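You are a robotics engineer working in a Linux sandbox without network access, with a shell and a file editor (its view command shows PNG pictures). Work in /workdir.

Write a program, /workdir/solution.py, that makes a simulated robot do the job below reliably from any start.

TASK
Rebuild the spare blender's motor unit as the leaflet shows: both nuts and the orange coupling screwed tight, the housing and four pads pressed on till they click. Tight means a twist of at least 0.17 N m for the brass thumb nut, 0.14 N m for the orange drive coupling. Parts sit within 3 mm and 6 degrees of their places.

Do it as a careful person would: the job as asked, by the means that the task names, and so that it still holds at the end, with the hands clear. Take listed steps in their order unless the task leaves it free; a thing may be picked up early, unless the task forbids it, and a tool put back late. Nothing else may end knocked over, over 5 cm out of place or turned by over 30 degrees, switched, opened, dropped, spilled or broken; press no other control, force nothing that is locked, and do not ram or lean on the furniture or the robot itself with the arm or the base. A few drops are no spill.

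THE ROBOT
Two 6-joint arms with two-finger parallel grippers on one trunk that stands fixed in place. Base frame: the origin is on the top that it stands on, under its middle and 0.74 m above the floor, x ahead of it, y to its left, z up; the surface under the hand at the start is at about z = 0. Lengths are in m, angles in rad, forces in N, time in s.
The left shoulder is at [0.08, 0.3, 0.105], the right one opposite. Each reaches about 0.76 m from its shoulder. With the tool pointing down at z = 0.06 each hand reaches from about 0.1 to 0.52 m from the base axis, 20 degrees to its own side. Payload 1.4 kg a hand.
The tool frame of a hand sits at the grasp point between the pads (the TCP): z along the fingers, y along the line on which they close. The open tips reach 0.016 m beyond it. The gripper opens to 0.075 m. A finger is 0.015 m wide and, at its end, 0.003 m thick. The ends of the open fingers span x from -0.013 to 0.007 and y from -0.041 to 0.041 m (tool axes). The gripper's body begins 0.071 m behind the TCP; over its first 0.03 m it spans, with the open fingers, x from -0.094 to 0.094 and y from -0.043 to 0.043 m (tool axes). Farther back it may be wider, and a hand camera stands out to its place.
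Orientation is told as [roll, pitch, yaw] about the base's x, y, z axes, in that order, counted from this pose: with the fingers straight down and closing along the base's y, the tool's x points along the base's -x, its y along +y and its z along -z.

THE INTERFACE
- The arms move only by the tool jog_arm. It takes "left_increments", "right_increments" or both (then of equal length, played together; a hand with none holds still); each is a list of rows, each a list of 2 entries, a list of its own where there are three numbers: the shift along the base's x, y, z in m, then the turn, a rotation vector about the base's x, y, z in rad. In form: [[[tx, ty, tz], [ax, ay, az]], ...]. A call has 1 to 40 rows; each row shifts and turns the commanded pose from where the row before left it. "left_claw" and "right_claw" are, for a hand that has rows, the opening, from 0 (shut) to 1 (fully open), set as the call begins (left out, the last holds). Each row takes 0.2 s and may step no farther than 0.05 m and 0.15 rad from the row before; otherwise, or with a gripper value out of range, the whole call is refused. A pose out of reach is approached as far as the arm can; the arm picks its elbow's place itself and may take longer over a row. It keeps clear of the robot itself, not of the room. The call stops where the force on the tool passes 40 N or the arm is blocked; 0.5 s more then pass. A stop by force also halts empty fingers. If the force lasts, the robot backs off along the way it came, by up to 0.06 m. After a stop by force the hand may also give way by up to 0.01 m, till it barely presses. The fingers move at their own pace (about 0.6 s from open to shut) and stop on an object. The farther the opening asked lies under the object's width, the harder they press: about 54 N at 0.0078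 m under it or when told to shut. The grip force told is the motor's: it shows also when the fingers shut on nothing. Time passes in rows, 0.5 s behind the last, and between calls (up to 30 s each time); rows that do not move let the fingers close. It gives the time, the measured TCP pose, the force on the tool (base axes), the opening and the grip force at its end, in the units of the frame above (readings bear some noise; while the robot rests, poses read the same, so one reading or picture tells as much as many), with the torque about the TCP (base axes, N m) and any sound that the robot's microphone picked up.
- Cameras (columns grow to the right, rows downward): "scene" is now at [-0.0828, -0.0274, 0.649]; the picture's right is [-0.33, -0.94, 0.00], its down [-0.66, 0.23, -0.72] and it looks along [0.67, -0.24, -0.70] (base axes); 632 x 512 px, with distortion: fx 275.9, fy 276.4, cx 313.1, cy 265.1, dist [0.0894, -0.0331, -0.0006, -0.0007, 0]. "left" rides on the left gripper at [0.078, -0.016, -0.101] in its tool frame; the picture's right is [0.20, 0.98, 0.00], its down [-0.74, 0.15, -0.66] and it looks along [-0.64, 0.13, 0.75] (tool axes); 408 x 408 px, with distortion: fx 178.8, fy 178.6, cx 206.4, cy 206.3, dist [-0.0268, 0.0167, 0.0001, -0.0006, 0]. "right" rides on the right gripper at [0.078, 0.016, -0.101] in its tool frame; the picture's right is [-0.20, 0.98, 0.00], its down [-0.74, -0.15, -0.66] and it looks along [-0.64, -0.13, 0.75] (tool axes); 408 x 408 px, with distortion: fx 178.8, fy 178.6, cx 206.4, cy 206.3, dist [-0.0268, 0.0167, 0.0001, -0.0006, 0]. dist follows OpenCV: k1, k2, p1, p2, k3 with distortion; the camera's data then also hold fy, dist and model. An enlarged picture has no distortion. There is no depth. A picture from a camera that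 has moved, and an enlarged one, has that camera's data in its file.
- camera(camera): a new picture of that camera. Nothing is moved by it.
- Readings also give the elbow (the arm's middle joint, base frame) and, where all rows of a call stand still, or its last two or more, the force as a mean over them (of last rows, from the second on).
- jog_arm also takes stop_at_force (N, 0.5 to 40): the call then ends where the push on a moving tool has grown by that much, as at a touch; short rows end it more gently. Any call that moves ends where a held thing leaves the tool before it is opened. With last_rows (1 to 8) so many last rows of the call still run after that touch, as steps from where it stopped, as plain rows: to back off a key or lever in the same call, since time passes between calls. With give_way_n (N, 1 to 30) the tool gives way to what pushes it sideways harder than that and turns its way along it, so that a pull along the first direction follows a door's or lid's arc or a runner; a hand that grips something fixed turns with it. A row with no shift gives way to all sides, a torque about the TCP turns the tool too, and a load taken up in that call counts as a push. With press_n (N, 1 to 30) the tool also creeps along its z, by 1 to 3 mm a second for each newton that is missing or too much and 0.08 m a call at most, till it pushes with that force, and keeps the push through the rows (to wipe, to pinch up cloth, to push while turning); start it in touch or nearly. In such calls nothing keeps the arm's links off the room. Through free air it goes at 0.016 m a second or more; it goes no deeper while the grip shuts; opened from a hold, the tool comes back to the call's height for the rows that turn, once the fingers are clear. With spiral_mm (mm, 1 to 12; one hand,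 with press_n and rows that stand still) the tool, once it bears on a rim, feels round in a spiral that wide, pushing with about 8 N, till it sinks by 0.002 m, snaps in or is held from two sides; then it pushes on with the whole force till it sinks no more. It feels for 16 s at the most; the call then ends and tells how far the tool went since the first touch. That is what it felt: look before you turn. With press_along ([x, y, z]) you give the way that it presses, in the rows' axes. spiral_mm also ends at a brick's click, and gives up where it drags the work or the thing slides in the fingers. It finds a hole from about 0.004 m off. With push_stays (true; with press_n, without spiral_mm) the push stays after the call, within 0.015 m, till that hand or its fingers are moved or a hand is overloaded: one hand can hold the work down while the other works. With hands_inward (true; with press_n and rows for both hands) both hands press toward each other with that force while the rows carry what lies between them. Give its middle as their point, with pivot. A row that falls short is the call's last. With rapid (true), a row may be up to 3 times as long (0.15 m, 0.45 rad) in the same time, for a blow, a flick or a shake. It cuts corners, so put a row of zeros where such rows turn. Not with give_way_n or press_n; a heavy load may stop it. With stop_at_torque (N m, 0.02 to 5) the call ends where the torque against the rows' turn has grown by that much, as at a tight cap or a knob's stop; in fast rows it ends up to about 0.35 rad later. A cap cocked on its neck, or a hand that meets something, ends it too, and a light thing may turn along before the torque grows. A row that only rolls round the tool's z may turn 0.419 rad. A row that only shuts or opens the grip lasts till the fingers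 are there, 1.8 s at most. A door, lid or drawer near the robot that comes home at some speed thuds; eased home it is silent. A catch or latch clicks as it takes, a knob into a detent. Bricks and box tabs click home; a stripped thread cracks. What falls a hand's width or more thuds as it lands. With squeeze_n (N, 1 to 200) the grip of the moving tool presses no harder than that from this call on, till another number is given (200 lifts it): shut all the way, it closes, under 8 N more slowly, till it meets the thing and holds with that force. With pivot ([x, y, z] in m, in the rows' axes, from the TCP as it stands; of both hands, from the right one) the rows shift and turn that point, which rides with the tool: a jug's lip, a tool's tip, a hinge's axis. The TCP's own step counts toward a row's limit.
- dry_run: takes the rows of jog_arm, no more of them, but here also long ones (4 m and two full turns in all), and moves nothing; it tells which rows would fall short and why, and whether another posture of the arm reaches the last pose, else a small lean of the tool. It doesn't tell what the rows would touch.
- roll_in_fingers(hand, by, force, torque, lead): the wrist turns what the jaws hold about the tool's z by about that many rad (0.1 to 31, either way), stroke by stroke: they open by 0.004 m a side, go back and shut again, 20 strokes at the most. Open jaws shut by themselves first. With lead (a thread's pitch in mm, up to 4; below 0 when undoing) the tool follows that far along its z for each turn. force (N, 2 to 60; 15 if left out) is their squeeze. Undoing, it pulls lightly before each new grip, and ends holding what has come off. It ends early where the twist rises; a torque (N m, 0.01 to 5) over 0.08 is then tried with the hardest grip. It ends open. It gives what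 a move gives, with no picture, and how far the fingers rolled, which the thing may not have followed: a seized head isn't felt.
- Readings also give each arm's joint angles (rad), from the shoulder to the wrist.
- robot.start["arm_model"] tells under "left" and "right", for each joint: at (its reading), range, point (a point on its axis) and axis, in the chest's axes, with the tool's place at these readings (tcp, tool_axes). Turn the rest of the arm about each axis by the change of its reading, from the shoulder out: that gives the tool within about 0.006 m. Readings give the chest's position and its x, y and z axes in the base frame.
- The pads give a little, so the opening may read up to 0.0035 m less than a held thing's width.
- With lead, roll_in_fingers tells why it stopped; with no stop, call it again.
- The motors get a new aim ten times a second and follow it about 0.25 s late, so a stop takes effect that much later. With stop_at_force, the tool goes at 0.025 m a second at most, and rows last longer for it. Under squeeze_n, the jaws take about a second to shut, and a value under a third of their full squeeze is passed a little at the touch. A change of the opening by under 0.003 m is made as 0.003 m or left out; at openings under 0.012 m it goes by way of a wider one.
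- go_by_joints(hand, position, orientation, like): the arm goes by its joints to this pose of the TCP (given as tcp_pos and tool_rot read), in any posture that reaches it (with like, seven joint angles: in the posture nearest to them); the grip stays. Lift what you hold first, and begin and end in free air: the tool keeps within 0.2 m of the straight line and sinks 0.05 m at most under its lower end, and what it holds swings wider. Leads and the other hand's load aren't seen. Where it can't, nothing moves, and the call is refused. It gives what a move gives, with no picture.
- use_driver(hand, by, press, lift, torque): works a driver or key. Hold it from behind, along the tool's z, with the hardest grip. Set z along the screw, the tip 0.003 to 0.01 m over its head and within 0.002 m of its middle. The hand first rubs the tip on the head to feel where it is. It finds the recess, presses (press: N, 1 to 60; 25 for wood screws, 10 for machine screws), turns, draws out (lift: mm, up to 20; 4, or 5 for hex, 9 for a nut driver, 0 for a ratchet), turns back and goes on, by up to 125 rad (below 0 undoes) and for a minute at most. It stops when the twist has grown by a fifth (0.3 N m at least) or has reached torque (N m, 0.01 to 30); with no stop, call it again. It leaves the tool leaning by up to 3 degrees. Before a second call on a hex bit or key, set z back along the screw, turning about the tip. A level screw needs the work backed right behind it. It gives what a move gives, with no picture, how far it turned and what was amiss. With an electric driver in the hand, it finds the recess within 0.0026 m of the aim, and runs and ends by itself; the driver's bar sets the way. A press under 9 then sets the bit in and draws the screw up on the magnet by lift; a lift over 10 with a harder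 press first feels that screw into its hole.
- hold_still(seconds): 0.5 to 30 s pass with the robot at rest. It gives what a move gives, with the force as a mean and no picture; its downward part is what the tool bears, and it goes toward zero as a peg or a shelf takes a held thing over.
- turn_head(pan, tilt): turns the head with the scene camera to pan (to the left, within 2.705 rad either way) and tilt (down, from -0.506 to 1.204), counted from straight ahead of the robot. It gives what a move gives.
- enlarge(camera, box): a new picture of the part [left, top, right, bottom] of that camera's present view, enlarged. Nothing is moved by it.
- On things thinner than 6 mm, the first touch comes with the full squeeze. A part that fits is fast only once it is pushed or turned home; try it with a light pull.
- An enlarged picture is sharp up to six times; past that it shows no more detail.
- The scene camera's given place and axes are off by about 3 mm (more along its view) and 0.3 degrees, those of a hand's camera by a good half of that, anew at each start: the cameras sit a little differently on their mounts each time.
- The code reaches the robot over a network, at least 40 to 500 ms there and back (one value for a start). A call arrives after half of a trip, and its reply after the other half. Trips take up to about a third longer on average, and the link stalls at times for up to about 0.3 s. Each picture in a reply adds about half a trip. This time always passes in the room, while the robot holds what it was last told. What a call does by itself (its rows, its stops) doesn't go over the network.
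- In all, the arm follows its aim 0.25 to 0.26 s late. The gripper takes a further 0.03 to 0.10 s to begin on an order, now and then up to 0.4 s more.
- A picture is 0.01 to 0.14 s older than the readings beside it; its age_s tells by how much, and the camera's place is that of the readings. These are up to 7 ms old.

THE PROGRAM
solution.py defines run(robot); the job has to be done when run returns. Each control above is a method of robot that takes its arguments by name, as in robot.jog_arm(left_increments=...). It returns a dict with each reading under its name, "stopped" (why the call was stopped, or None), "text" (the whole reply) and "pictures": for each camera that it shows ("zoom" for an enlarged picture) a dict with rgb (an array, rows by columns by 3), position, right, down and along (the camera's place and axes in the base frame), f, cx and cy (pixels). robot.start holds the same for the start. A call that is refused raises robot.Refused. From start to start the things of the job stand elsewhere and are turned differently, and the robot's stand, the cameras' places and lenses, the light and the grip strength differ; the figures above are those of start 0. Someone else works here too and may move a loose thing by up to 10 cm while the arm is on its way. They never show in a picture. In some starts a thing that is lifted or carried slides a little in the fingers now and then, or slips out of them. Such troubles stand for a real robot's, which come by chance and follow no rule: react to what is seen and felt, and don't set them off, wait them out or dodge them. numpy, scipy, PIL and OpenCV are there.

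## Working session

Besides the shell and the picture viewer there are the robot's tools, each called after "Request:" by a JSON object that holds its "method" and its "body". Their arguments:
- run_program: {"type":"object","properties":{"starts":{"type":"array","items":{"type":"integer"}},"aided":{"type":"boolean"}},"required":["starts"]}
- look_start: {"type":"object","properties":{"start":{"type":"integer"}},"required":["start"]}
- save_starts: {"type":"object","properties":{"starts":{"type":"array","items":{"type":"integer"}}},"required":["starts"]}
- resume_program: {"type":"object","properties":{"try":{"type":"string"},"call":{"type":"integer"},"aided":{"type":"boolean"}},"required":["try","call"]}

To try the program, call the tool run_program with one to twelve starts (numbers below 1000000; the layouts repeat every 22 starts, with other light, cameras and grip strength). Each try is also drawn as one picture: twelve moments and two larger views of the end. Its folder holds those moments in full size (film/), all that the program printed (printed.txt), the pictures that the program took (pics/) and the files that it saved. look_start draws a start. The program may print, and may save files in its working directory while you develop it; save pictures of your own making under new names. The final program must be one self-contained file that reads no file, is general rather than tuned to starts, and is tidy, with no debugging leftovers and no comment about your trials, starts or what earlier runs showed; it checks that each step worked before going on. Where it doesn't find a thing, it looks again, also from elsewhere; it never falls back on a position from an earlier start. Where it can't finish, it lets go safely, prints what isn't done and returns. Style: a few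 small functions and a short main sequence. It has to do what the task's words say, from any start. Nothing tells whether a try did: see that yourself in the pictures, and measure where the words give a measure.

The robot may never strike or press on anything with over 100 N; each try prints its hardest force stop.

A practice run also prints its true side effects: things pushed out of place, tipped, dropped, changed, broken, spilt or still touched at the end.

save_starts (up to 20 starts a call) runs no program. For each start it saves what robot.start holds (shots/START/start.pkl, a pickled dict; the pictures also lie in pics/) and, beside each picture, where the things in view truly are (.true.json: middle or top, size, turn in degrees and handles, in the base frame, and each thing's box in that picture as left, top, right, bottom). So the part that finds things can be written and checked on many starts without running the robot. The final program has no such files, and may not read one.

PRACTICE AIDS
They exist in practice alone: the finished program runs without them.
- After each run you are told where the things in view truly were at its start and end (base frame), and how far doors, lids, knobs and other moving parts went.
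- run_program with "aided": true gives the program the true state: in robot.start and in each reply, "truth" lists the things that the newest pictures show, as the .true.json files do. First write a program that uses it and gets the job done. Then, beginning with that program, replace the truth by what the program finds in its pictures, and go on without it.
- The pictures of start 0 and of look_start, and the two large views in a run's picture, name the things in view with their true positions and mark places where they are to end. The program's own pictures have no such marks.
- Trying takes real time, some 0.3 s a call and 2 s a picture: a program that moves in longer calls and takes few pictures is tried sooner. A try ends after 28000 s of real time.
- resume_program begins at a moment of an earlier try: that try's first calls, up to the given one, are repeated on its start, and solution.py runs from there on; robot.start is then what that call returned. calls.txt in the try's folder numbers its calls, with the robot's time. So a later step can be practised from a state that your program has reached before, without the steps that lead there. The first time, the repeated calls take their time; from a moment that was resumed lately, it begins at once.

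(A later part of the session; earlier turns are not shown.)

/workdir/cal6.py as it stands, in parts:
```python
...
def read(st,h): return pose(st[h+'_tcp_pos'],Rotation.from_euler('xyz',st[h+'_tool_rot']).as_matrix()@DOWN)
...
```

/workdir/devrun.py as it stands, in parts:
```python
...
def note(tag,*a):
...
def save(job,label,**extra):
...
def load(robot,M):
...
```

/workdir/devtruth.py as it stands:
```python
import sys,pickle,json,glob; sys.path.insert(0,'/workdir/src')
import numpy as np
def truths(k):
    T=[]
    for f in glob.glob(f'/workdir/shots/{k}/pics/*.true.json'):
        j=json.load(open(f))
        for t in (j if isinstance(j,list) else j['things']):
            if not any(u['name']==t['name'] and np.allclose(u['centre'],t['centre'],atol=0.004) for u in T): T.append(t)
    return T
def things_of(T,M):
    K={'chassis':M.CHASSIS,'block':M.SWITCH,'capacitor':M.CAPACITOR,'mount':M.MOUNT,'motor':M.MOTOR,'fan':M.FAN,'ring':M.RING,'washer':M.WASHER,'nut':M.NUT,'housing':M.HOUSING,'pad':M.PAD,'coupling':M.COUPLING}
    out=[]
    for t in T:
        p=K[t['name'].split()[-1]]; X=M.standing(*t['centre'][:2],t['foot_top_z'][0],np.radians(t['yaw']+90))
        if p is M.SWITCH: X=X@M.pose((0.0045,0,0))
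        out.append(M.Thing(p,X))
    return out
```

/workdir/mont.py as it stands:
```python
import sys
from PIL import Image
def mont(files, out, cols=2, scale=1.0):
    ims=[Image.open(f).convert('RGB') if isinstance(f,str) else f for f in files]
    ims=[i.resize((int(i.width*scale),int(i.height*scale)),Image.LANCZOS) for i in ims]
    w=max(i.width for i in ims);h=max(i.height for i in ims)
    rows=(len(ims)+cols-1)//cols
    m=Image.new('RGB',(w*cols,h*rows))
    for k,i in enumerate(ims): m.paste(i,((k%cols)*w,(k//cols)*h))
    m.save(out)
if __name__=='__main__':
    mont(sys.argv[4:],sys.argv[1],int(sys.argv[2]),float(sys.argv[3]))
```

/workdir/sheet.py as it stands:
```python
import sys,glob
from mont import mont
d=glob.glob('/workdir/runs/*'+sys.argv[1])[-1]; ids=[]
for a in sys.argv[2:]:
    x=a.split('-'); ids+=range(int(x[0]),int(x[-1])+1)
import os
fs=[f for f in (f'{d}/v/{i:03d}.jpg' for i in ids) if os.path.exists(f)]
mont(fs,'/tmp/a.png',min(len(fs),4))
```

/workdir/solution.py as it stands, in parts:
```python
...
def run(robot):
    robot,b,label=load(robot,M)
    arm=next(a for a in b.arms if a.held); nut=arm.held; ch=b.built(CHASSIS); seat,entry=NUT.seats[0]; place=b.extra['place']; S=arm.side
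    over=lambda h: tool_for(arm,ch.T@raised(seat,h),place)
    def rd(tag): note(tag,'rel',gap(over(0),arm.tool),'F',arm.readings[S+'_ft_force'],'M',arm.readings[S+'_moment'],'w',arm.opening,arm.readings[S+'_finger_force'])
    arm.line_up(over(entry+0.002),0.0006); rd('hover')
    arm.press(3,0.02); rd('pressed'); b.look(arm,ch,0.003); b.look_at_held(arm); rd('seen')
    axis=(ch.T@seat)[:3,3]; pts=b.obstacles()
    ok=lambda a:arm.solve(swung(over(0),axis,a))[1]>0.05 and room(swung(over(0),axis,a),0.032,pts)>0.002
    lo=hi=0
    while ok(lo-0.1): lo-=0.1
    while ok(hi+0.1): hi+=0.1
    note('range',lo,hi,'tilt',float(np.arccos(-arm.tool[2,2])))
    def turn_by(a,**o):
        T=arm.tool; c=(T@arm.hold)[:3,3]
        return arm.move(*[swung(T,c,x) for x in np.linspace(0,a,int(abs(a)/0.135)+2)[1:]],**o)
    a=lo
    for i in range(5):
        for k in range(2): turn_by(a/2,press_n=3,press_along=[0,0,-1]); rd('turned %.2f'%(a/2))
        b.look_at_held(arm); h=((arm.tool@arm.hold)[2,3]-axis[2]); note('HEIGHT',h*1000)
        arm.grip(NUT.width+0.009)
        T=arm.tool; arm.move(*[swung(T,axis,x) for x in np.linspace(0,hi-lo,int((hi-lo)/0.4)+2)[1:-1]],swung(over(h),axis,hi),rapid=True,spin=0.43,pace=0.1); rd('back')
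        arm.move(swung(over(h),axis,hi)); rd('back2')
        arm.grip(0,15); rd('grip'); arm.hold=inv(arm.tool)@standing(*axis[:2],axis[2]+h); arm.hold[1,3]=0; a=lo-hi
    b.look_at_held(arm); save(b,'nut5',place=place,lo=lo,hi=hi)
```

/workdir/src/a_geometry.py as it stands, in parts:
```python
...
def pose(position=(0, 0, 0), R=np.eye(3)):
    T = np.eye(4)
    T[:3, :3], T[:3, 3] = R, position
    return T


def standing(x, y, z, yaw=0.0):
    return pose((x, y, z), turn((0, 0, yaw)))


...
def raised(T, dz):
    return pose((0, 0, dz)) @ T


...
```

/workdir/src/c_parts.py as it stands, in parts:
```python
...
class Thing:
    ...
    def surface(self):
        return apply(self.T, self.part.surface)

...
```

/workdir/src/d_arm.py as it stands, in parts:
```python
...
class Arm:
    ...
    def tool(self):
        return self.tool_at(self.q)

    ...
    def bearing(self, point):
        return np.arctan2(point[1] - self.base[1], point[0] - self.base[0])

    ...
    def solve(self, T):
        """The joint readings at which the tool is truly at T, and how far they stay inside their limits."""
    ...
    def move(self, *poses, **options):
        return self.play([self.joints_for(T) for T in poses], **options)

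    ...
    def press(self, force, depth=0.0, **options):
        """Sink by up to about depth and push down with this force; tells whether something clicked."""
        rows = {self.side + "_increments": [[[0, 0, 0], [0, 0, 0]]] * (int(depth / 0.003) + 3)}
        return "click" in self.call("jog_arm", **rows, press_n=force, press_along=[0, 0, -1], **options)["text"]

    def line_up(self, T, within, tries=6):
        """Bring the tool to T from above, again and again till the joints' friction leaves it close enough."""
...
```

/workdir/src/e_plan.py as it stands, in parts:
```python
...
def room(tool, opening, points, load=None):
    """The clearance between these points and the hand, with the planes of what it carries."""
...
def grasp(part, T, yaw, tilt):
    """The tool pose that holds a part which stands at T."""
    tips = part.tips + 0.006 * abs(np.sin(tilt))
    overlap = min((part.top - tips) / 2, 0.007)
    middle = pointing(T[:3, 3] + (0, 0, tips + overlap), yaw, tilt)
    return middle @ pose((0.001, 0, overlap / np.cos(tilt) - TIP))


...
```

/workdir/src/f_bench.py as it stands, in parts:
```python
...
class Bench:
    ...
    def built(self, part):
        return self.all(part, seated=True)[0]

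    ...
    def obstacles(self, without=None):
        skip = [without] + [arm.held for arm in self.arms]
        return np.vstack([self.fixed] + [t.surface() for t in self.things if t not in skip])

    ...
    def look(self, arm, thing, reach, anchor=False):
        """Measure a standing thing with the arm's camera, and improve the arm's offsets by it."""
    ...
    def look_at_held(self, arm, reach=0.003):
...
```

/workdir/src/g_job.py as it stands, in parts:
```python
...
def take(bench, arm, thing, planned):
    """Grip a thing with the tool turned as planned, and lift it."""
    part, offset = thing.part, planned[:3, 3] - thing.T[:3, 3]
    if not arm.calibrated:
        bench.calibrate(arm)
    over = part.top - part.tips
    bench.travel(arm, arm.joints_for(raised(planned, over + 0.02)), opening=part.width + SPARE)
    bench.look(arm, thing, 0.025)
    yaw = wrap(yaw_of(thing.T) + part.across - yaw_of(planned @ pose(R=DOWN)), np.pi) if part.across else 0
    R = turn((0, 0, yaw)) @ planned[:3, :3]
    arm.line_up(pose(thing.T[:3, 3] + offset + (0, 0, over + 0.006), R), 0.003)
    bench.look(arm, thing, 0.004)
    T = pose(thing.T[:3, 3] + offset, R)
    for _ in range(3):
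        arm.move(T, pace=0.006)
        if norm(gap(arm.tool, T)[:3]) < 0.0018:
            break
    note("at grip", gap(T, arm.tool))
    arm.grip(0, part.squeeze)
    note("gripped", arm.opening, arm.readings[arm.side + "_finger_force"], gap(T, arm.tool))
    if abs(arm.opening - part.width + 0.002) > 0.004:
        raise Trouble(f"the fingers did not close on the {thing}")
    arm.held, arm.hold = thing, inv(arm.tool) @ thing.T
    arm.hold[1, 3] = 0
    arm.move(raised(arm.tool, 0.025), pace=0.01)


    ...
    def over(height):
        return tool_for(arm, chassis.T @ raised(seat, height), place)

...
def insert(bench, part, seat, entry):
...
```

```bash
cd /workdir; cut -c1-220 runs/013_start21/log.txt; python3 sheet.py 013_start21 1-4
```

```text
 486.6 line_up 0 [-0.   0.  -0.4 -3.1 -0.2 -3.1]
 486.6 hover rel [-0.   0.  18.2  3.1  0.2  3.1] F [3.4, -2.5, 1.6] M [0.06, 0.02, 0.04] w 0.0208 22.8
 489.2 pressed rel [ -0.3   0.5  14.4 -11.4 -12.5  -3.5] F [3.4, -3.0, 4.3] M [0.08, 0.03, 0.02] w 0.0208 23.1
 489.2 look #1 chassis 0.78 d [ 0.2  0.1 -0.2 -2.2 -1.  -1.8] at [341.2  77.7   0.4]
 489.2 held #2 nut 0.71 d [ 0.   0.1  0.3  3.2 -0.9  0.1] at [377.6 113.8  87.4]
 489.2 seen rel [ -0.4   0.3  14.9  -6.1 -12.4  -5.5] F [3.4, -3.0, 4.3] M [0.08, 0.03, 0.02] w 0.0208 23.1
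 489.2 range 0 0 tilt 0.1121
 491.3 turned 0.00 rel [ -0.4   0.4  14.9  -5.9 -12.4  -5.4] F [2.9, -2.4, 3.2] M [0.05, 0.04, 0.04] w 0.0208 23.2
 492.3 turned 0.00 rel [ -0.4   0.4  14.9  -5.9 -12.4  -5.4] F [3.3, -4.6, 4.5] M [0.05, 0.05, 0.01] w 0.0208 23.1
 492.3 held #3 nut 0.70 d [ 0.  -0.  -0.1  2.1 -0.3  0. ] at [377.6 113.8  87.3]
 492.3 HEIGHT 14.88
 495.0 back rel [-0.9  0.8 13.6 -1.3 -8.5 -2.8] F [-5.5, 3.0, -2.9] M [-0.04, -0.12, 0.02] w 0.0318 0.1
 496.0 back2 rel [-1.   0.9 13.7  5.2  2.6 -2.9] F [-5.2, 2.4, -2.1] M [0.02, -0.08, -0.02] w 0.0318 0.1
 496.0   < jog_arm stopped in row 1 (left hand): the held thing left the tool; the commanded pose is now the measured one
 499.0 grip rel [  0.2  -1.2  20.8 -10.    1.7  -1.3] F [-0.2, -0.5, 0.9] M [-0.02, -0.03, 0.01] w 0 43.8
 500.0 turned 0.00 rel [-0.5 -1.9 14.8  2.8  0.6 -2.7] F [2.1, -0.8, 0.9] M [-0.01, 0.05, 0.01] w 0 44
 501.1 turned 0.00 rel [-0.3 -1.6 14.7  2.7  1.1 -1.4] F [2.2, -1.5, 4.3] M [0.02, 0.03, 0.01] w 0 44.1
 501.1 held #4 nut 0.11 d [-1.1 -0.5 -0.7  6.7 -0.9  0. ] at [376.4 111.6  86.4]
```

View /tmp/a.png

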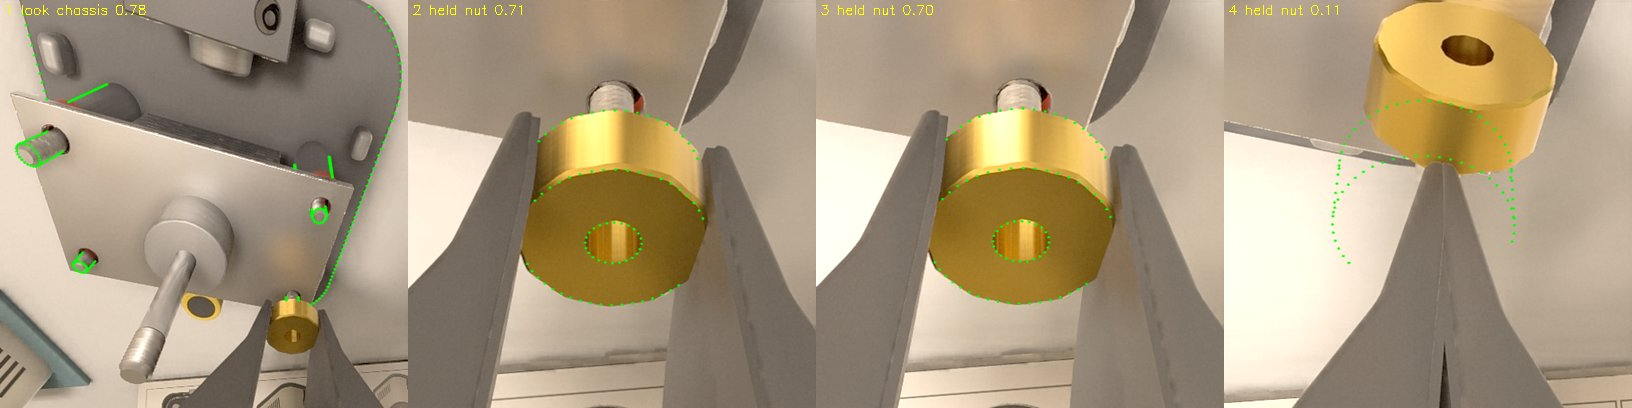

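```bash
cd /workdir && cat > ck.py <<'EOF'
import sys,pickle,glob; sys.path.insert(0,'/workdir/src'); sys.path.insert(0,'/workdir')
import builtins; builtins.note=lambda *a:0
import g_job as M
from g_job import *
np.set_printoptions(linewidth=200,suppress=True,precision=1)
class U(pickle.Unpickler):
    def persistent_load(s,n): return getattr(M,n.upper())
def ck(run,i=-1):
    f=sorted(glob.glob(f'/workdir/runs/{run}/ck_*.pkl'),key=lambda f:float(f.split('ck_')[1][:-4]))[i]
    b,start,n,label=U(open(f,'rb')).load(); print(f,n,label); return b
EOF
cat > /tmp/t.py <<'EOF'
import sys; sys.path.insert(0,'/workdir')
from ck import *
def swung(T,axis,angle,dz=0): return standing(axis[0],axis[1],dz,angle)@pose((-axis[0],-axis[1],0))@T
for r in('012_start21','012_start0'):
  b=ck(r); arm=next(a for a in b.arms if a.held); ch=b.built(CHASSIS); place=b.extra['place']; print(arm.hold[:3,3]*1000,arm.q)
  for seat,_ in NUT.seats:
    X=ch.T@seat; axis=X[:3,3]
    for tilt in (0,0.1,0.2):
      o=[]
      for a in np.arange(-2.1,2.11,0.3):
        T=grasp(NUT,X,arm.bearing(axis)+a,tilt); o.append('%.1f:%.2f/%.0f'%(a,arm.solve(raised(T,0.016))[1],1000*room(T,0.03,b.obstacles())))
      print(tilt,*o)
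  print([(str(t),round(1000*room(place,0.032,t.surface()),1)) for t in b.things if t.seated])
EOF
python3 /tmp/t.py
```

```text
/workdir/runs/012_start21/ck_484.6.pkl 231 nut hover
[-1.9  0.2 17.4] [0.5 0.5 1.3 1.3 1.6 0.1]
0 -2.1:-0.01/-1 -1.8:0.22/3 -1.5:0.20/-5 -1.2:0.18/-8 -0.9:0.16/0 -0.6:0.14/3 -0.3:0.13/3 0.0:0.12/3 0.3:0.13/3 0.6:0.14/3 0.9:0.16/3 1.2:0.18/3 1.5:0.20/3 1.8:0.22/3 2.1:0.14/3
0.1 -2.1:-0.06/1 -1.8:0.18/4 -1.5:0.20/-1 -1.2:0.22/-2 -0.9:0.24/2 -0.6:0.25/4 -0.3:0.26/4 0.0:0.26/4 0.3:0.26/4 0.6:0.25/4 0.9:0.24/4 1.2:0.22/4 1.5:0.20/4 1.8:0.18/4 2.1:0.10/4
0.2 -2.1:-0.11/-3 -1.8:0.14/4 -1.5:0.20/3 -1.2:0.27/3 -0.9:0.32/3 -0.6:0.36/3 -0.3:0.39/4 0.0:0.40/4 0.3:0.39/3 0.6:0.36/4 0.9:0.32/4 1.2:0.27/4 1.5:0.20/3 1.8:0.14/4 2.1:0.05/3
0 -2.1:-0.01/3 -1.8:0.24/3 -1.5:0.22/3 -1.2:0.20/3 -0.9:0.18/3 -0.6:0.17/3 -0.3:0.16/3 0.0:0.15/3 0.3:0.16/3 0.6:0.17/1 0.9:0.18/-8 1.2:0.20/-6 1.5:0.22/3 1.8:0.24/-0 2.1:0.15/-8
0.1 -2.1:-0.06/4 -1.8:0.20/4 -1.5:0.22/4 -1.2:0.25/4 -0.9:0.26/4 -0.6:0.28/4 -0.3:0.29/4 0.0:0.29/4 0.3:0.29/4 0.6:0.28/2 0.9:0.26/-2 1.2:0.25/-1 1.5:0.22/4 1.8:0.20/1 2.1:0.10/-1
0.2 -2.1:-0.11/3 -1.8:0.16/3 -1.5:0.22/4 -1.2:0.29/3 -0.9:0.34/4 -0.6:0.38/4 -0.3:0.41/3 0.0:0.42/3 0.3:0.41/4 0.6:0.38/3 0.9:0.34/4 1.2:0.29/4 1.5:0.22/4 1.8:0.16/3 2.1:0.05/4
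[('chassis', np.float64(12.3)), ('capacitor', np.float64(27.9)), ('switch', np.float64(72.3)), ('mount', np.float64(62.5)), ('mount', np.float64(7.0)), ('mount', np.float64(60.7)), ('mount', np.float64(26.5)), ('motor', np.float64(2.1))]
/workdir/runs/012_start0/ck_473.9.pkl 248 nut hover
[-0.7 -0.6 17. ] [0.4 0.4 1.4 1.4 1.6 0. ]
0 -2.1:0.05/3 -1.8:0.25/-6 -1.5:0.24/-8 -1.2:0.23/1 -0.9:0.21/3 -0.6:0.20/3 -0.3:0.19/3 0.0:0.19/3 0.3:0.19/3 0.6:0.20/3 0.9:0.21/3 1.2:0.23/3 1.5:0.24/3 1.8:0.25/3 2.1:0.10/3
0.1 -2.1:-0.00/4 -1.8:0.22/-1 -1.5:0.25/-2 -1.2:0.27/3 -0.9:0.29/4 -0.6:0.30/4 -0.3:0.31/4 0.0:0.31/4 0.3:0.31/4 0.6:0.30/4 0.9:0.29/4 1.2:0.27/4 1.5:0.25/4 1.8:0.22/4 2.1:0.05/4
0.2 -2.1:-0.06/4 -1.8:0.18/3 -1.5:0.24/4 -1.2:0.30/4 -0.9:0.36/3 -0.6:0.40/4 -0.3:0.43/4 0.0:0.44/3 0.3:0.43/4 0.6:0.40/4 0.9:0.36/4 1.2:0.30/3 1.5:0.24/4 1.8:0.18/4 2.1:-0.00/4
0 -2.1:0.07/3 -1.8:0.28/3 -1.5:0.28/3 -1.2:0.27/3 -0.9:0.26/3 -0.6:0.26/3 -0.3:0.25/3 0.0:0.25/3 0.3:0.25/-0 0.6:0.26/-8 0.9:0.26/-5 1.2:0.27/3 1.5:0.28/-2 1.8:0.28/-8 2.1:0.12/-2
0.1 -2.1:0.01/4 -1.8:0.25/4 -1.5:0.28/4 -1.2:0.31/4 -0.9:0.33/4 -0.6:0.34/4 -0.3:0.35/4 0.0:0.36/4 0.3:0.35/1 0.6:0.34/-2 0.9:0.33/-1 1.2:0.31/4 1.5:0.28/0 1.8:0.25/-1 2.1:0.06/-1
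0.2 -2.1:-0.05/3 -1.8:0.21/4 -1.5:0.28/4 -1.2:0.33/4 -0.9:0.39/3 -0.6:0.43/4 -0.3:0.45/3 0.0:0.46/4 0.3:0.45/3 0.6:0.43/4 0.9:0.39/4 1.2:0.33/4 1.5:0.28/3 1.8:0.21/4 2.1:-0.00/2
[('chassis', np.float64(12.3)), ('capacitor', np.float64(27.5)), ('switch', np.float64(74.6)), ('mount', np.float64(62.3)), ('mount', np.float64(26.7)), ('mount', np.float64(55.3)), ('mount', np.float64(6.4)), ('motor', np.float64(2.2))]
```

```bash
cd /workdir && python3 - <<'EOF'
s=open('solution.py').read()
a=s.index("    arm.line_up(over(entry+0.002)"); b=s.index("    def turn_by")
s=s[:a]+'''    axis=(ch.T@seat)[:3,3]; pts=b.obstacles()
    ok=lambda a:arm.solve(swung(over(0),axis,a))[1]>0.1 and room(swung(over(0.004),axis,a),0.032,pts)>0.004
    lo=hi=0
    while ok(lo-0.1): lo-=0.1
    while ok(hi+0.1): hi+=0.1
    note('range',lo,hi,'tilt',float(np.arccos(-arm.tool[2,2])))
    arm.move(*[swung(over(entry+0.008),axis,x) for x in np.linspace(0,hi,16)]); place=swung(place,axis,hi); lo,hi=lo-hi,0
    for i in range(2):
        arm.line_up(over(entry+0.005),0.001); b.look(arm,ch,0.006); b.look_at_held(arm)
    arm.line_up(over(entry+0.002),0.0006); rd('hover'); axis=(ch.T@seat)[:3,3]
    arm.press(3,0.01); rd('pressed'); b.look(arm,ch,0.003); b.look_at_held(arm); rd('seen'); save(b,'on tip',place=place,lo=lo)
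'''+s[b:]
s=s.replace("for k in range(2): turn_by(a/2,press_n=3,press_along=[0,0,-1]); rd('turned %.2f'%(a/2))","for k in range(3): turn_by(a/3,press_n=3,press_along=[0,0,-1]); rd('turned %.2f'%(a/3))").replace("range(5)","range(3)")
open('solution.py','w').write(s)
EOF
```

```text
(no output)
```

Request:
{"method": "resume_program", "body": {"try": "012_start21", "call": 231}}

```text
start 21: the program crashed; ended at 523 s after 25 calls; force stops 0; side effects: bd nut1 is still touched; picture: runs/014_start21/film.png
truly, at the start (base frame, m): blender chassis middle [0.334, 0.078, 0.044], turned -112.0 degrees; speed switch block middle [0.301, 0.294, 0.029], turned -89.0 degrees; yellow capacitor middle [0.303, 0.374, 0.029], turned -89.0 degrees; red rubber mount middle [0.217, 0.442, 0.013], turned -89.0 degrees; red rubber mount middle [0.218, 0.382, 0.013], turned -89.0 degrees; red rubber mount middle [0.219, 0.322, 0.013], turned -89.0 degrees; red rubber mount middle [0.221, 0.262, 0.013], turned -89.0 degrees; blender motor middle [0.406, 0.316, 0.072], turned -88.0 degrees; blue cooling fan middle [0.407, 0.456, 0.018], turned -89.0 degrees; cream seat ring middle [0.278, -0.191, 0.014], turned -92.0 degrees; green washer middle [0.357, -0.354, 0.018], turned -92.0 degrees; brass thumb nut middle [0.301, 0.484, 0.015], turned -89.0 degrees; brass thumb nut middle [0.302, 0.429, 0.015], turned -89.0 degrees; cream housing middle [0.407, -0.207, 0.067], turned -92.0 degrees; grey jug pad middle [0.22, -0.144, 0.016], turned -92.0 degrees; grey jug pad middle [0.217, -0.204, 0.016], turned -92.0 degrees
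truly, at the end (base frame, m): blender chassis middle [0.334, 0.078, 0.044], turned -112.0 degrees; speed switch block middle [0.277, 0.102, 0.035], turned 68.0 degrees; yellow capacitor middle [0.383, 0.057, 0.035], turned -140.0 degrees; red rubber mount middle [0.332, 0.129, 0.063], turned -146.0 degrees; red rubber mount middle [0.296, 0.044, 0.063], turned 155.0 degrees; blender motor middle [0.334, 0.078, 0.082], turned -113.0 degrees; cream seat ring middle [0.278, -0.191, 0.014], turned -92.0 degrees; green washer middle [0.357, -0.354, 0.018], turned -92.0 degrees; brass thumb nut middle [0.359, 0.116, 0.083], turned 163.0 degrees; cream housing middle [0.407, -0.207, 0.067], turned -92.0 degrees; grey jug pad middle [0.22, -0.144, 0.016], turned -92.0 degrees; grey jug pad middle [0.217, -0.204, 0.016], turned -92.0 degrees; grey jug pad middle [0.215, -0.264, 0.016], turned -92.0 degrees; grey jug pad middle [0.213, -0.324, 0.016], turned -92.0 degrees; orange drive coupling middle [0.278, -0.311, 0.017], turned -92.0 degrees; leaflet middle [0.608, 0.138, 0.133], turned -92.0 degrees
Traceback (most recent call last):
  File "solution.py", line 28, in run
    b.look_at_held(arm); h=((arm.tool@arm.hold)[2,3]-axis[2]); note('HEIGHT',h*1000)
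    ~~~~~~~~~~~~~~^^^^^
  File "/workdir/src/f_bench.py", line 97, in look_at_held
    raise Trouble(f"the {thing} is not in the fingers as it was")
a_geometry.Trouble: the nut is not in the fingers as it was
```

```bash
cd /workdir; cut -c1-200 runs/014_start21/log.txt; python3 sheet.py 014_start21 5-12
```

```text
 484.6 range 0 1.8 tilt 0.09472
 492.8 line_up 1 [-0.3 -0.4 -0.5  0.8  0.4 -2.8]
 492.8 look #1 chassis 0.74 d [ 0.3  0.2 -0.3  2.4  2.9 -3.9] at [341.3  77.9   0.3]
 492.8 held #2 nut 0.71 d [-0.1  0.2  0.1  2.1  5.8 -0. ] at [378.1 113.5  94.1]
 496.1 line_up 0 [ 0.6 -0.8  0.3  5.4 -0.   5.2]
 496.1 look #3 chassis 0.73 d [-0.2  0.2  0.3 -0.1  1.6  0.1] at [341.4  77.9   0.5]
 496.1 held #4 nut 0.70 d [ 0.   0.  -0.1  0.1  0.   0. ] at [378.4 113.5  92.7]
 499.3 line_up 0 [-0.2  0.6 -1.3  2.1  3.2 -2.1]
 499.3 hover rel [ 0.2 -0.6 19.1 -2.1 -3.2  2.1] F [2.1, -0.9, 0.4] M [0.04, 0.06, 0.02] w 0.0208 23.4
 501.3 pressed rel [-0.3 -0.2 14.4 -2.9 -3.3  2.8] F [5.9, -3.1, 4.7] M [0.11, 0.01, 0.02] w 0.0208 22.5
 501.3 look #5 chassis 0.70 d [ 0.4 -0.4 -0.4  0.2 -2.7  1.2] at [342.3  77.4  -0. ]
 501.3 held #6 nut 0.68 d [ 0.  -0.1  0.1 -1.6 -3.1  0. ] at [378.6 112.7  87. ]
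 501.3 seen rel [-0.5  0.1 14.8 -4.7 -3.8  1.8] F [5.9, -3.1, 4.7] M [0.11, 0.01, 0.02] w 0.0208 22.5
 503.7 CHECKPOINT on tip call 244
 505.5 turned -0.60 rel [  -5.8    2.2   14.4  -23.9  -13.6 -589.5] F [-0.6, 0.6, 4.1] M [0.06, 0.01, 0.08] w 0.0208 22.3
 507.4 turned -0.60 rel [   -6.8     4.1    14.1   -28.    -24.6 -1183.3] F [-2.2, 0.9, 8.0] M [0.06, -0.05, 0.09] w 0.0208 22.6
 509.3 turned -0.60 rel [   -5.4     6.8    14.    -12.    -24.2 -1785.9] F [-0.3, 1.4, 8.4] M [-0.02, 0.03, 0.05] w 0.0208 23
 509.3 held #7 nut 0.66 d [-0.1  0.1  0.1  4.   0.4  0. ] at [377.7 115.   86.4]
 509.3 HEIGHT 13.85
 512.9 back rel [ -6.5  -4.    0.6 -10.5  38.8 -25. ] F [-3.3, 0.9, -2.8] M [-0.09, -0.01, -0.06] w 0.0318 0.1
 513.9 back2 rel [-1.2 -0.4 11.   3.5  8.9 -2.7] F [-1.6, 1.0, -3.0] M [-0.06, -0.01, -0.06] w 0.0318 0.5
 516.3 grip rel [-8.4  1.4 15.3  3.9 29.6  0.7] F [-1.1, -0.7, -0.1] M [-0.08, 0.11, -0.02] w 0.0107 12.4
 518.6 turned -0.60 rel [  -9.5    3.6   14.7  -36.5  -34.7 -587.1] F [-3.4, 0.8, 3.3] M [-0.06, 0.01, 0.05] w 0.0092 28
 520.5 turned -0.60 rel [  -10.4     6.7    14.2   -63.6   -42.3 -1173.8] F [-5.4, 2.2, 5.7] M [0.01, 0.08, 0.07] w 0.0092 28.5
 522.3 turned -0.60 rel [   -9.4     6.8    14.4   -86.8   -48.6 -1766.7] F [-4.4, 3.2, 7.1] M [-0.05, 0.22, 0.1] w 0.0092 28
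 522.3 held #8 nut 0.17 d [ 0.2 -0.4  0.5  2.   3.6 -0.4] at [373.2 114.1  87. ]
```

```bash
cd /workdir && python3 sheet.py 014_start21 5-8; grep -v "^ *[0-9]* .*enlarge" runs/014_start21/calls.txt | tail -14 | cut -c1-200; grep -n "go_by_joints" -r runs/007_start2/solution.py | cut -c1-260
```

```text
237 496.1 s jog_arm
240 499.3 s jog_arm
241 501.3 s jog_arm
244 503.7 s hold_still
245 505.5 s jog_arm
246 507.4 s jog_arm
247 509.3 s jog_arm
249 511.1 s jog_arm
250 512.9 s jog_arm
251 513.9 s jog_arm
252 516.3 s jog_arm
253 518.6 s jog_arm
254 520.5 s jog_arm
255 522.3 s jog_arm
28:      t=rd['time_s']; r=a.call('go_by_joints',hand=a.side,position=rd[a.side+'_tcp_pos'],orientation=rd[a.side+'_tool_rot']); print(r['time_s']-t)
```

View /tmp/a.png

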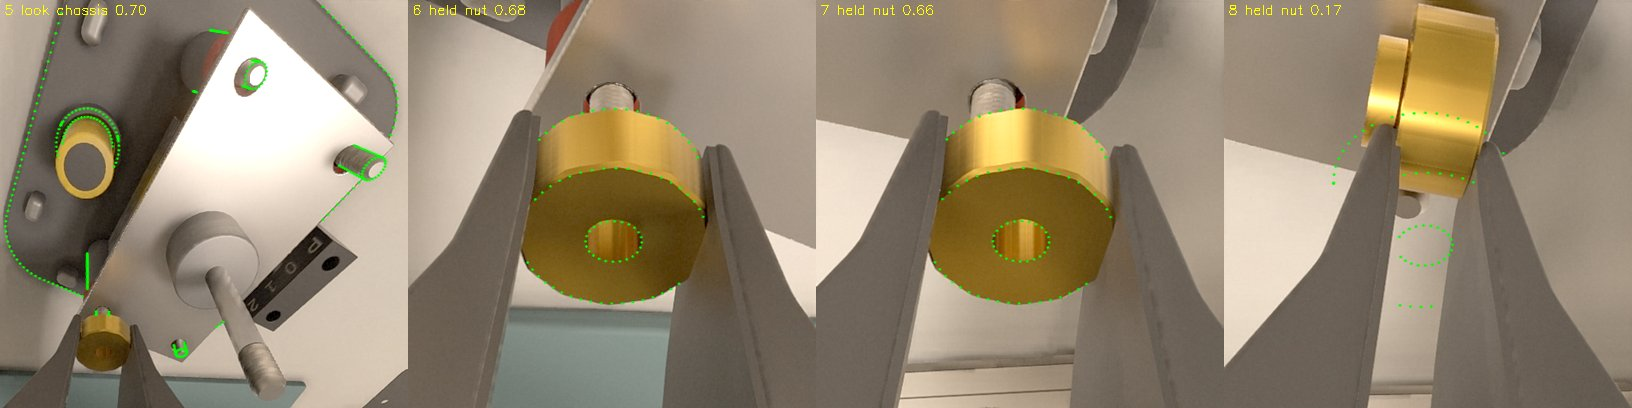

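```bash
cd /workdir && ls && wc -l src/*.py && cat solution.py devrun.py
```

```text
__pycache__
an1.py
an2.py
an3.py
an4.py
cal1.py
cal2.py
cal3.py
cal4.py
cal5.py
cal6.py
cal7.py
cal8.py
calib.py
ck.py
dev.py
devrun.py
devtruth.py
mont.py
old_test010.py
pics
runs
sheet.py
shots
solution.py
src
start0
vis0.py
viz.py
  177 src/a_geometry.py
  135 src/b_vision.py
  112 src/c_parts.py
   93 src/c_search.py
  149 src/d_arm.py
   56 src/e_plan.py
  140 src/f_bench.py
  156 src/g_job.py
 1018 total
import sys; sys.path.insert(0,'/workdir')
from devrun import *
import g_job as M
from g_job import *
def swung(T,axis,angle,dz=0): return standing(axis[0],axis[1],dz,angle)@pose((-axis[0],-axis[1],0))@T
def run(robot):
    robot,b,label=load(robot,M)
    arm=next(a for a in b.arms if a.held); nut=arm.held; ch=b.built(CHASSIS); seat,entry=NUT.seats[0]; place=b.extra['place']; S=arm.side
    over=lambda h: tool_for(arm,ch.T@raised(seat,h),place)
    def rd(tag): note(tag,'rel',gap(over(0),arm.tool),'F',arm.readings[S+'_ft_force'],'M',arm.readings[S+'_moment'],'w',arm.opening,arm.readings[S+'_finger_force'])
    axis=(ch.T@seat)[:3,3]; pts=b.obstacles()
    ok=lambda a:arm.solve(swung(over(0),axis,a))[1]>0.1 and room(swung(over(0.004),axis,a),0.032,pts)>0.004
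    lo=hi=0
    while ok(lo-0.1): lo-=0.1
    while ok(hi+0.1): hi+=0.1
    note('range',lo,hi,'tilt',float(np.arccos(-arm.tool[2,2])))
    arm.move(*[swung(over(entry+0.008),axis,x) for x in np.linspace(0,hi,16)]); place=swung(place,axis,hi); lo,hi=lo-hi,0
    for i in range(2):
        arm.line_up(over(entry+0.005),0.001); b.look(arm,ch,0.006); b.look_at_held(arm)
    arm.line_up(over(entry+0.002),0.0006); rd('hover'); axis=(ch.T@seat)[:3,3]
    arm.press(3,0.01); rd('pressed'); b.look(arm,ch,0.003); b.look_at_held(arm); rd('seen'); save(b,'on tip',place=place,lo=lo)
    def turn_by(a,**o):
        T=arm.tool; c=(T@arm.hold)[:3,3]
        return arm.move(*[swung(T,c,x) for x in np.linspace(0,a,int(abs(a)/0.135)+2)[1:]],**o)
    a=lo
    for i in range(3):
        for k in range(3): turn_by(a/3,press_n=3,press_along=[0,0,-1]); rd('turned %.2f'%(a/3))
        b.look_at_held(arm); h=((arm.tool@arm.hold)[2,3]-axis[2]); note('HEIGHT',h*1000)
        arm.grip(NUT.width+0.009)
        T=arm.tool; arm.move(*[swung(T,axis,x) for x in np.linspace(0,hi-lo,int((hi-lo)/0.4)+2)[1:-1]],swung(over(h),axis,hi),rapid=True,spin=0.43,pace=0.1); rd('back')
        arm.move(swung(over(h),axis,hi)); rd('back2')
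        arm.grip(0,15); rd('grip'); arm.hold=inv(arm.tool)@standing(*axis[:2],axis[2]+h); arm.hold[1,3]=0; a=lo-hi
    b.look_at_held(arm); save(b,'nut5',place=place,lo=lo,hi=hi)
import sys,pickle,os,time; sys.path.insert(0,'/workdir/src'); sys.path.insert(0,'/workdir')
import numpy as np, builtins, cv2
from PIL import Image
from devtruth import things_of
import b_vision as V
np.set_printoptions(linewidth=200,suppress=True,precision=1)
LOG=open('log.txt','w',buffering=1); STATE={'n':0,'job':None}
os.makedirs('v',exist_ok=True)
def fmt(a):
    if isinstance(a,np.ndarray): return str(a*1000)
    if isinstance(a,float): return '%.4g'%a
    return str(a)
def note(tag,*a):
    job=STATE['job']; t=job.readings['time_s'] if job else 0
    if tag=='survey':
        v,th=a; from viz import draw
        draw(v,[(t.part.shape,t.T,(0,255,0)) for t in th],0.7).save('survey_%d.jpg'%t); pickle.dump(dict(rgb=cv2.imencode('.png',v.rgb)[1],f=v.f,centre=v.centre,T=v.T),open('survey_%d.pkl'%t,'wb'))
        print(f'{t:6.1f} survey',len(th),file=LOG)
    elif tag=='spot': pass
    elif len(a)>3 and hasattr(a[1],'rgb'):
        thing,v,T,s=a[:4]; n=STATE['n']=STATE['n']+1
        from viz import draw
        np.set_printoptions(precision=1)
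        draw(v,[(thing.part.shape,T,(0,255,0))],1.0,job.blockers(thing),f'{n} {tag} {thing} {s:.2f}').save(f'v/{n:03d}.jpg',quality=85)
        pickle.dump(dict(tag=tag,name=str(thing),rgb=cv2.imencode('.png',v.rgb)[1],f=v.f,centre=v.centre,T=v.T,blockers=v.blockers,others=job.blockers(thing),prior=thing.T,fit=T),open(f'v/{n:03d}.pkl','wb'))
        print(f'{t:6.1f} {tag} #{n} {thing} {s:.2f} d',fmt(V.gap(thing.T,T)),'at',fmt(T[:3,3]),file=LOG)
    else: print(f'{t:6.1f} {tag}',*map(fmt,a),file=LOG)
builtins.note=note
import glob
class Proxy:
    def __init__(s,r,start): s._r=r; s.start=start; s.n=0; s.Refused=r.Refused
    def __getattr__(s,k):
        f=getattr(s._r,k)
        def g(**a):
            s.n+=1; r=f(**a); x=[l for l in r['text'].split('\n') if l and not l.startswith(('left_','right_','chest','head','time_s','left joints','right joints'))]
            if x and k not in('camera','enlarge'): note('  <',k,' | '.join(x)[:400])
            return r
        return g
START=int(os.getcwd().split('start')[-1].split('_')[0])
def save(job,label,**extra):
    job.extra=extra
    r=job.robot; objs=(job,*job.arms)
    job.arms[0].call('hold_still',seconds=0.5)
    for o in objs: o.robot=None
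    parts=sys.modules['c_parts'] if 'c_parts' in sys.modules else STATE['M']
    class P(pickle.Pickler):
        def persistent_id(s,o): return o.name if isinstance(o,parts.Part) else None
    with open('ck_%.1f.pkl'%job.readings['time_s'],'wb') as f: P(f).dump((job,r.start,r.n,label))
    for o in objs: o.robot=r
    note('CHECKPOINT',label,'call',r.n)
def load(robot,M):
    STATE['M']=M
    if 'arm_model' in robot.start and robot.start['time_s']==0: return Proxy(robot,robot.start),None,None
    t=robot.start['time_s']; fs=[f for f in glob.glob(f'/workdir/runs/*start{START}*/ck_*.pkl') if abs(float(f.split('ck_')[1][:-4])-t)<0.35]
    class U(pickle.Unpickler):
        def persistent_load(s,n): return getattr(M,n.upper())
    job,start,n,label=U(open(sorted(fs)[-1],'rb')).load(); r=Proxy(robot,start); r.n=n
    for o in (job,*job.arms): o.robot=r
    job.readings.update(robot.start); STATE['job']=job
    return r,job,label
```

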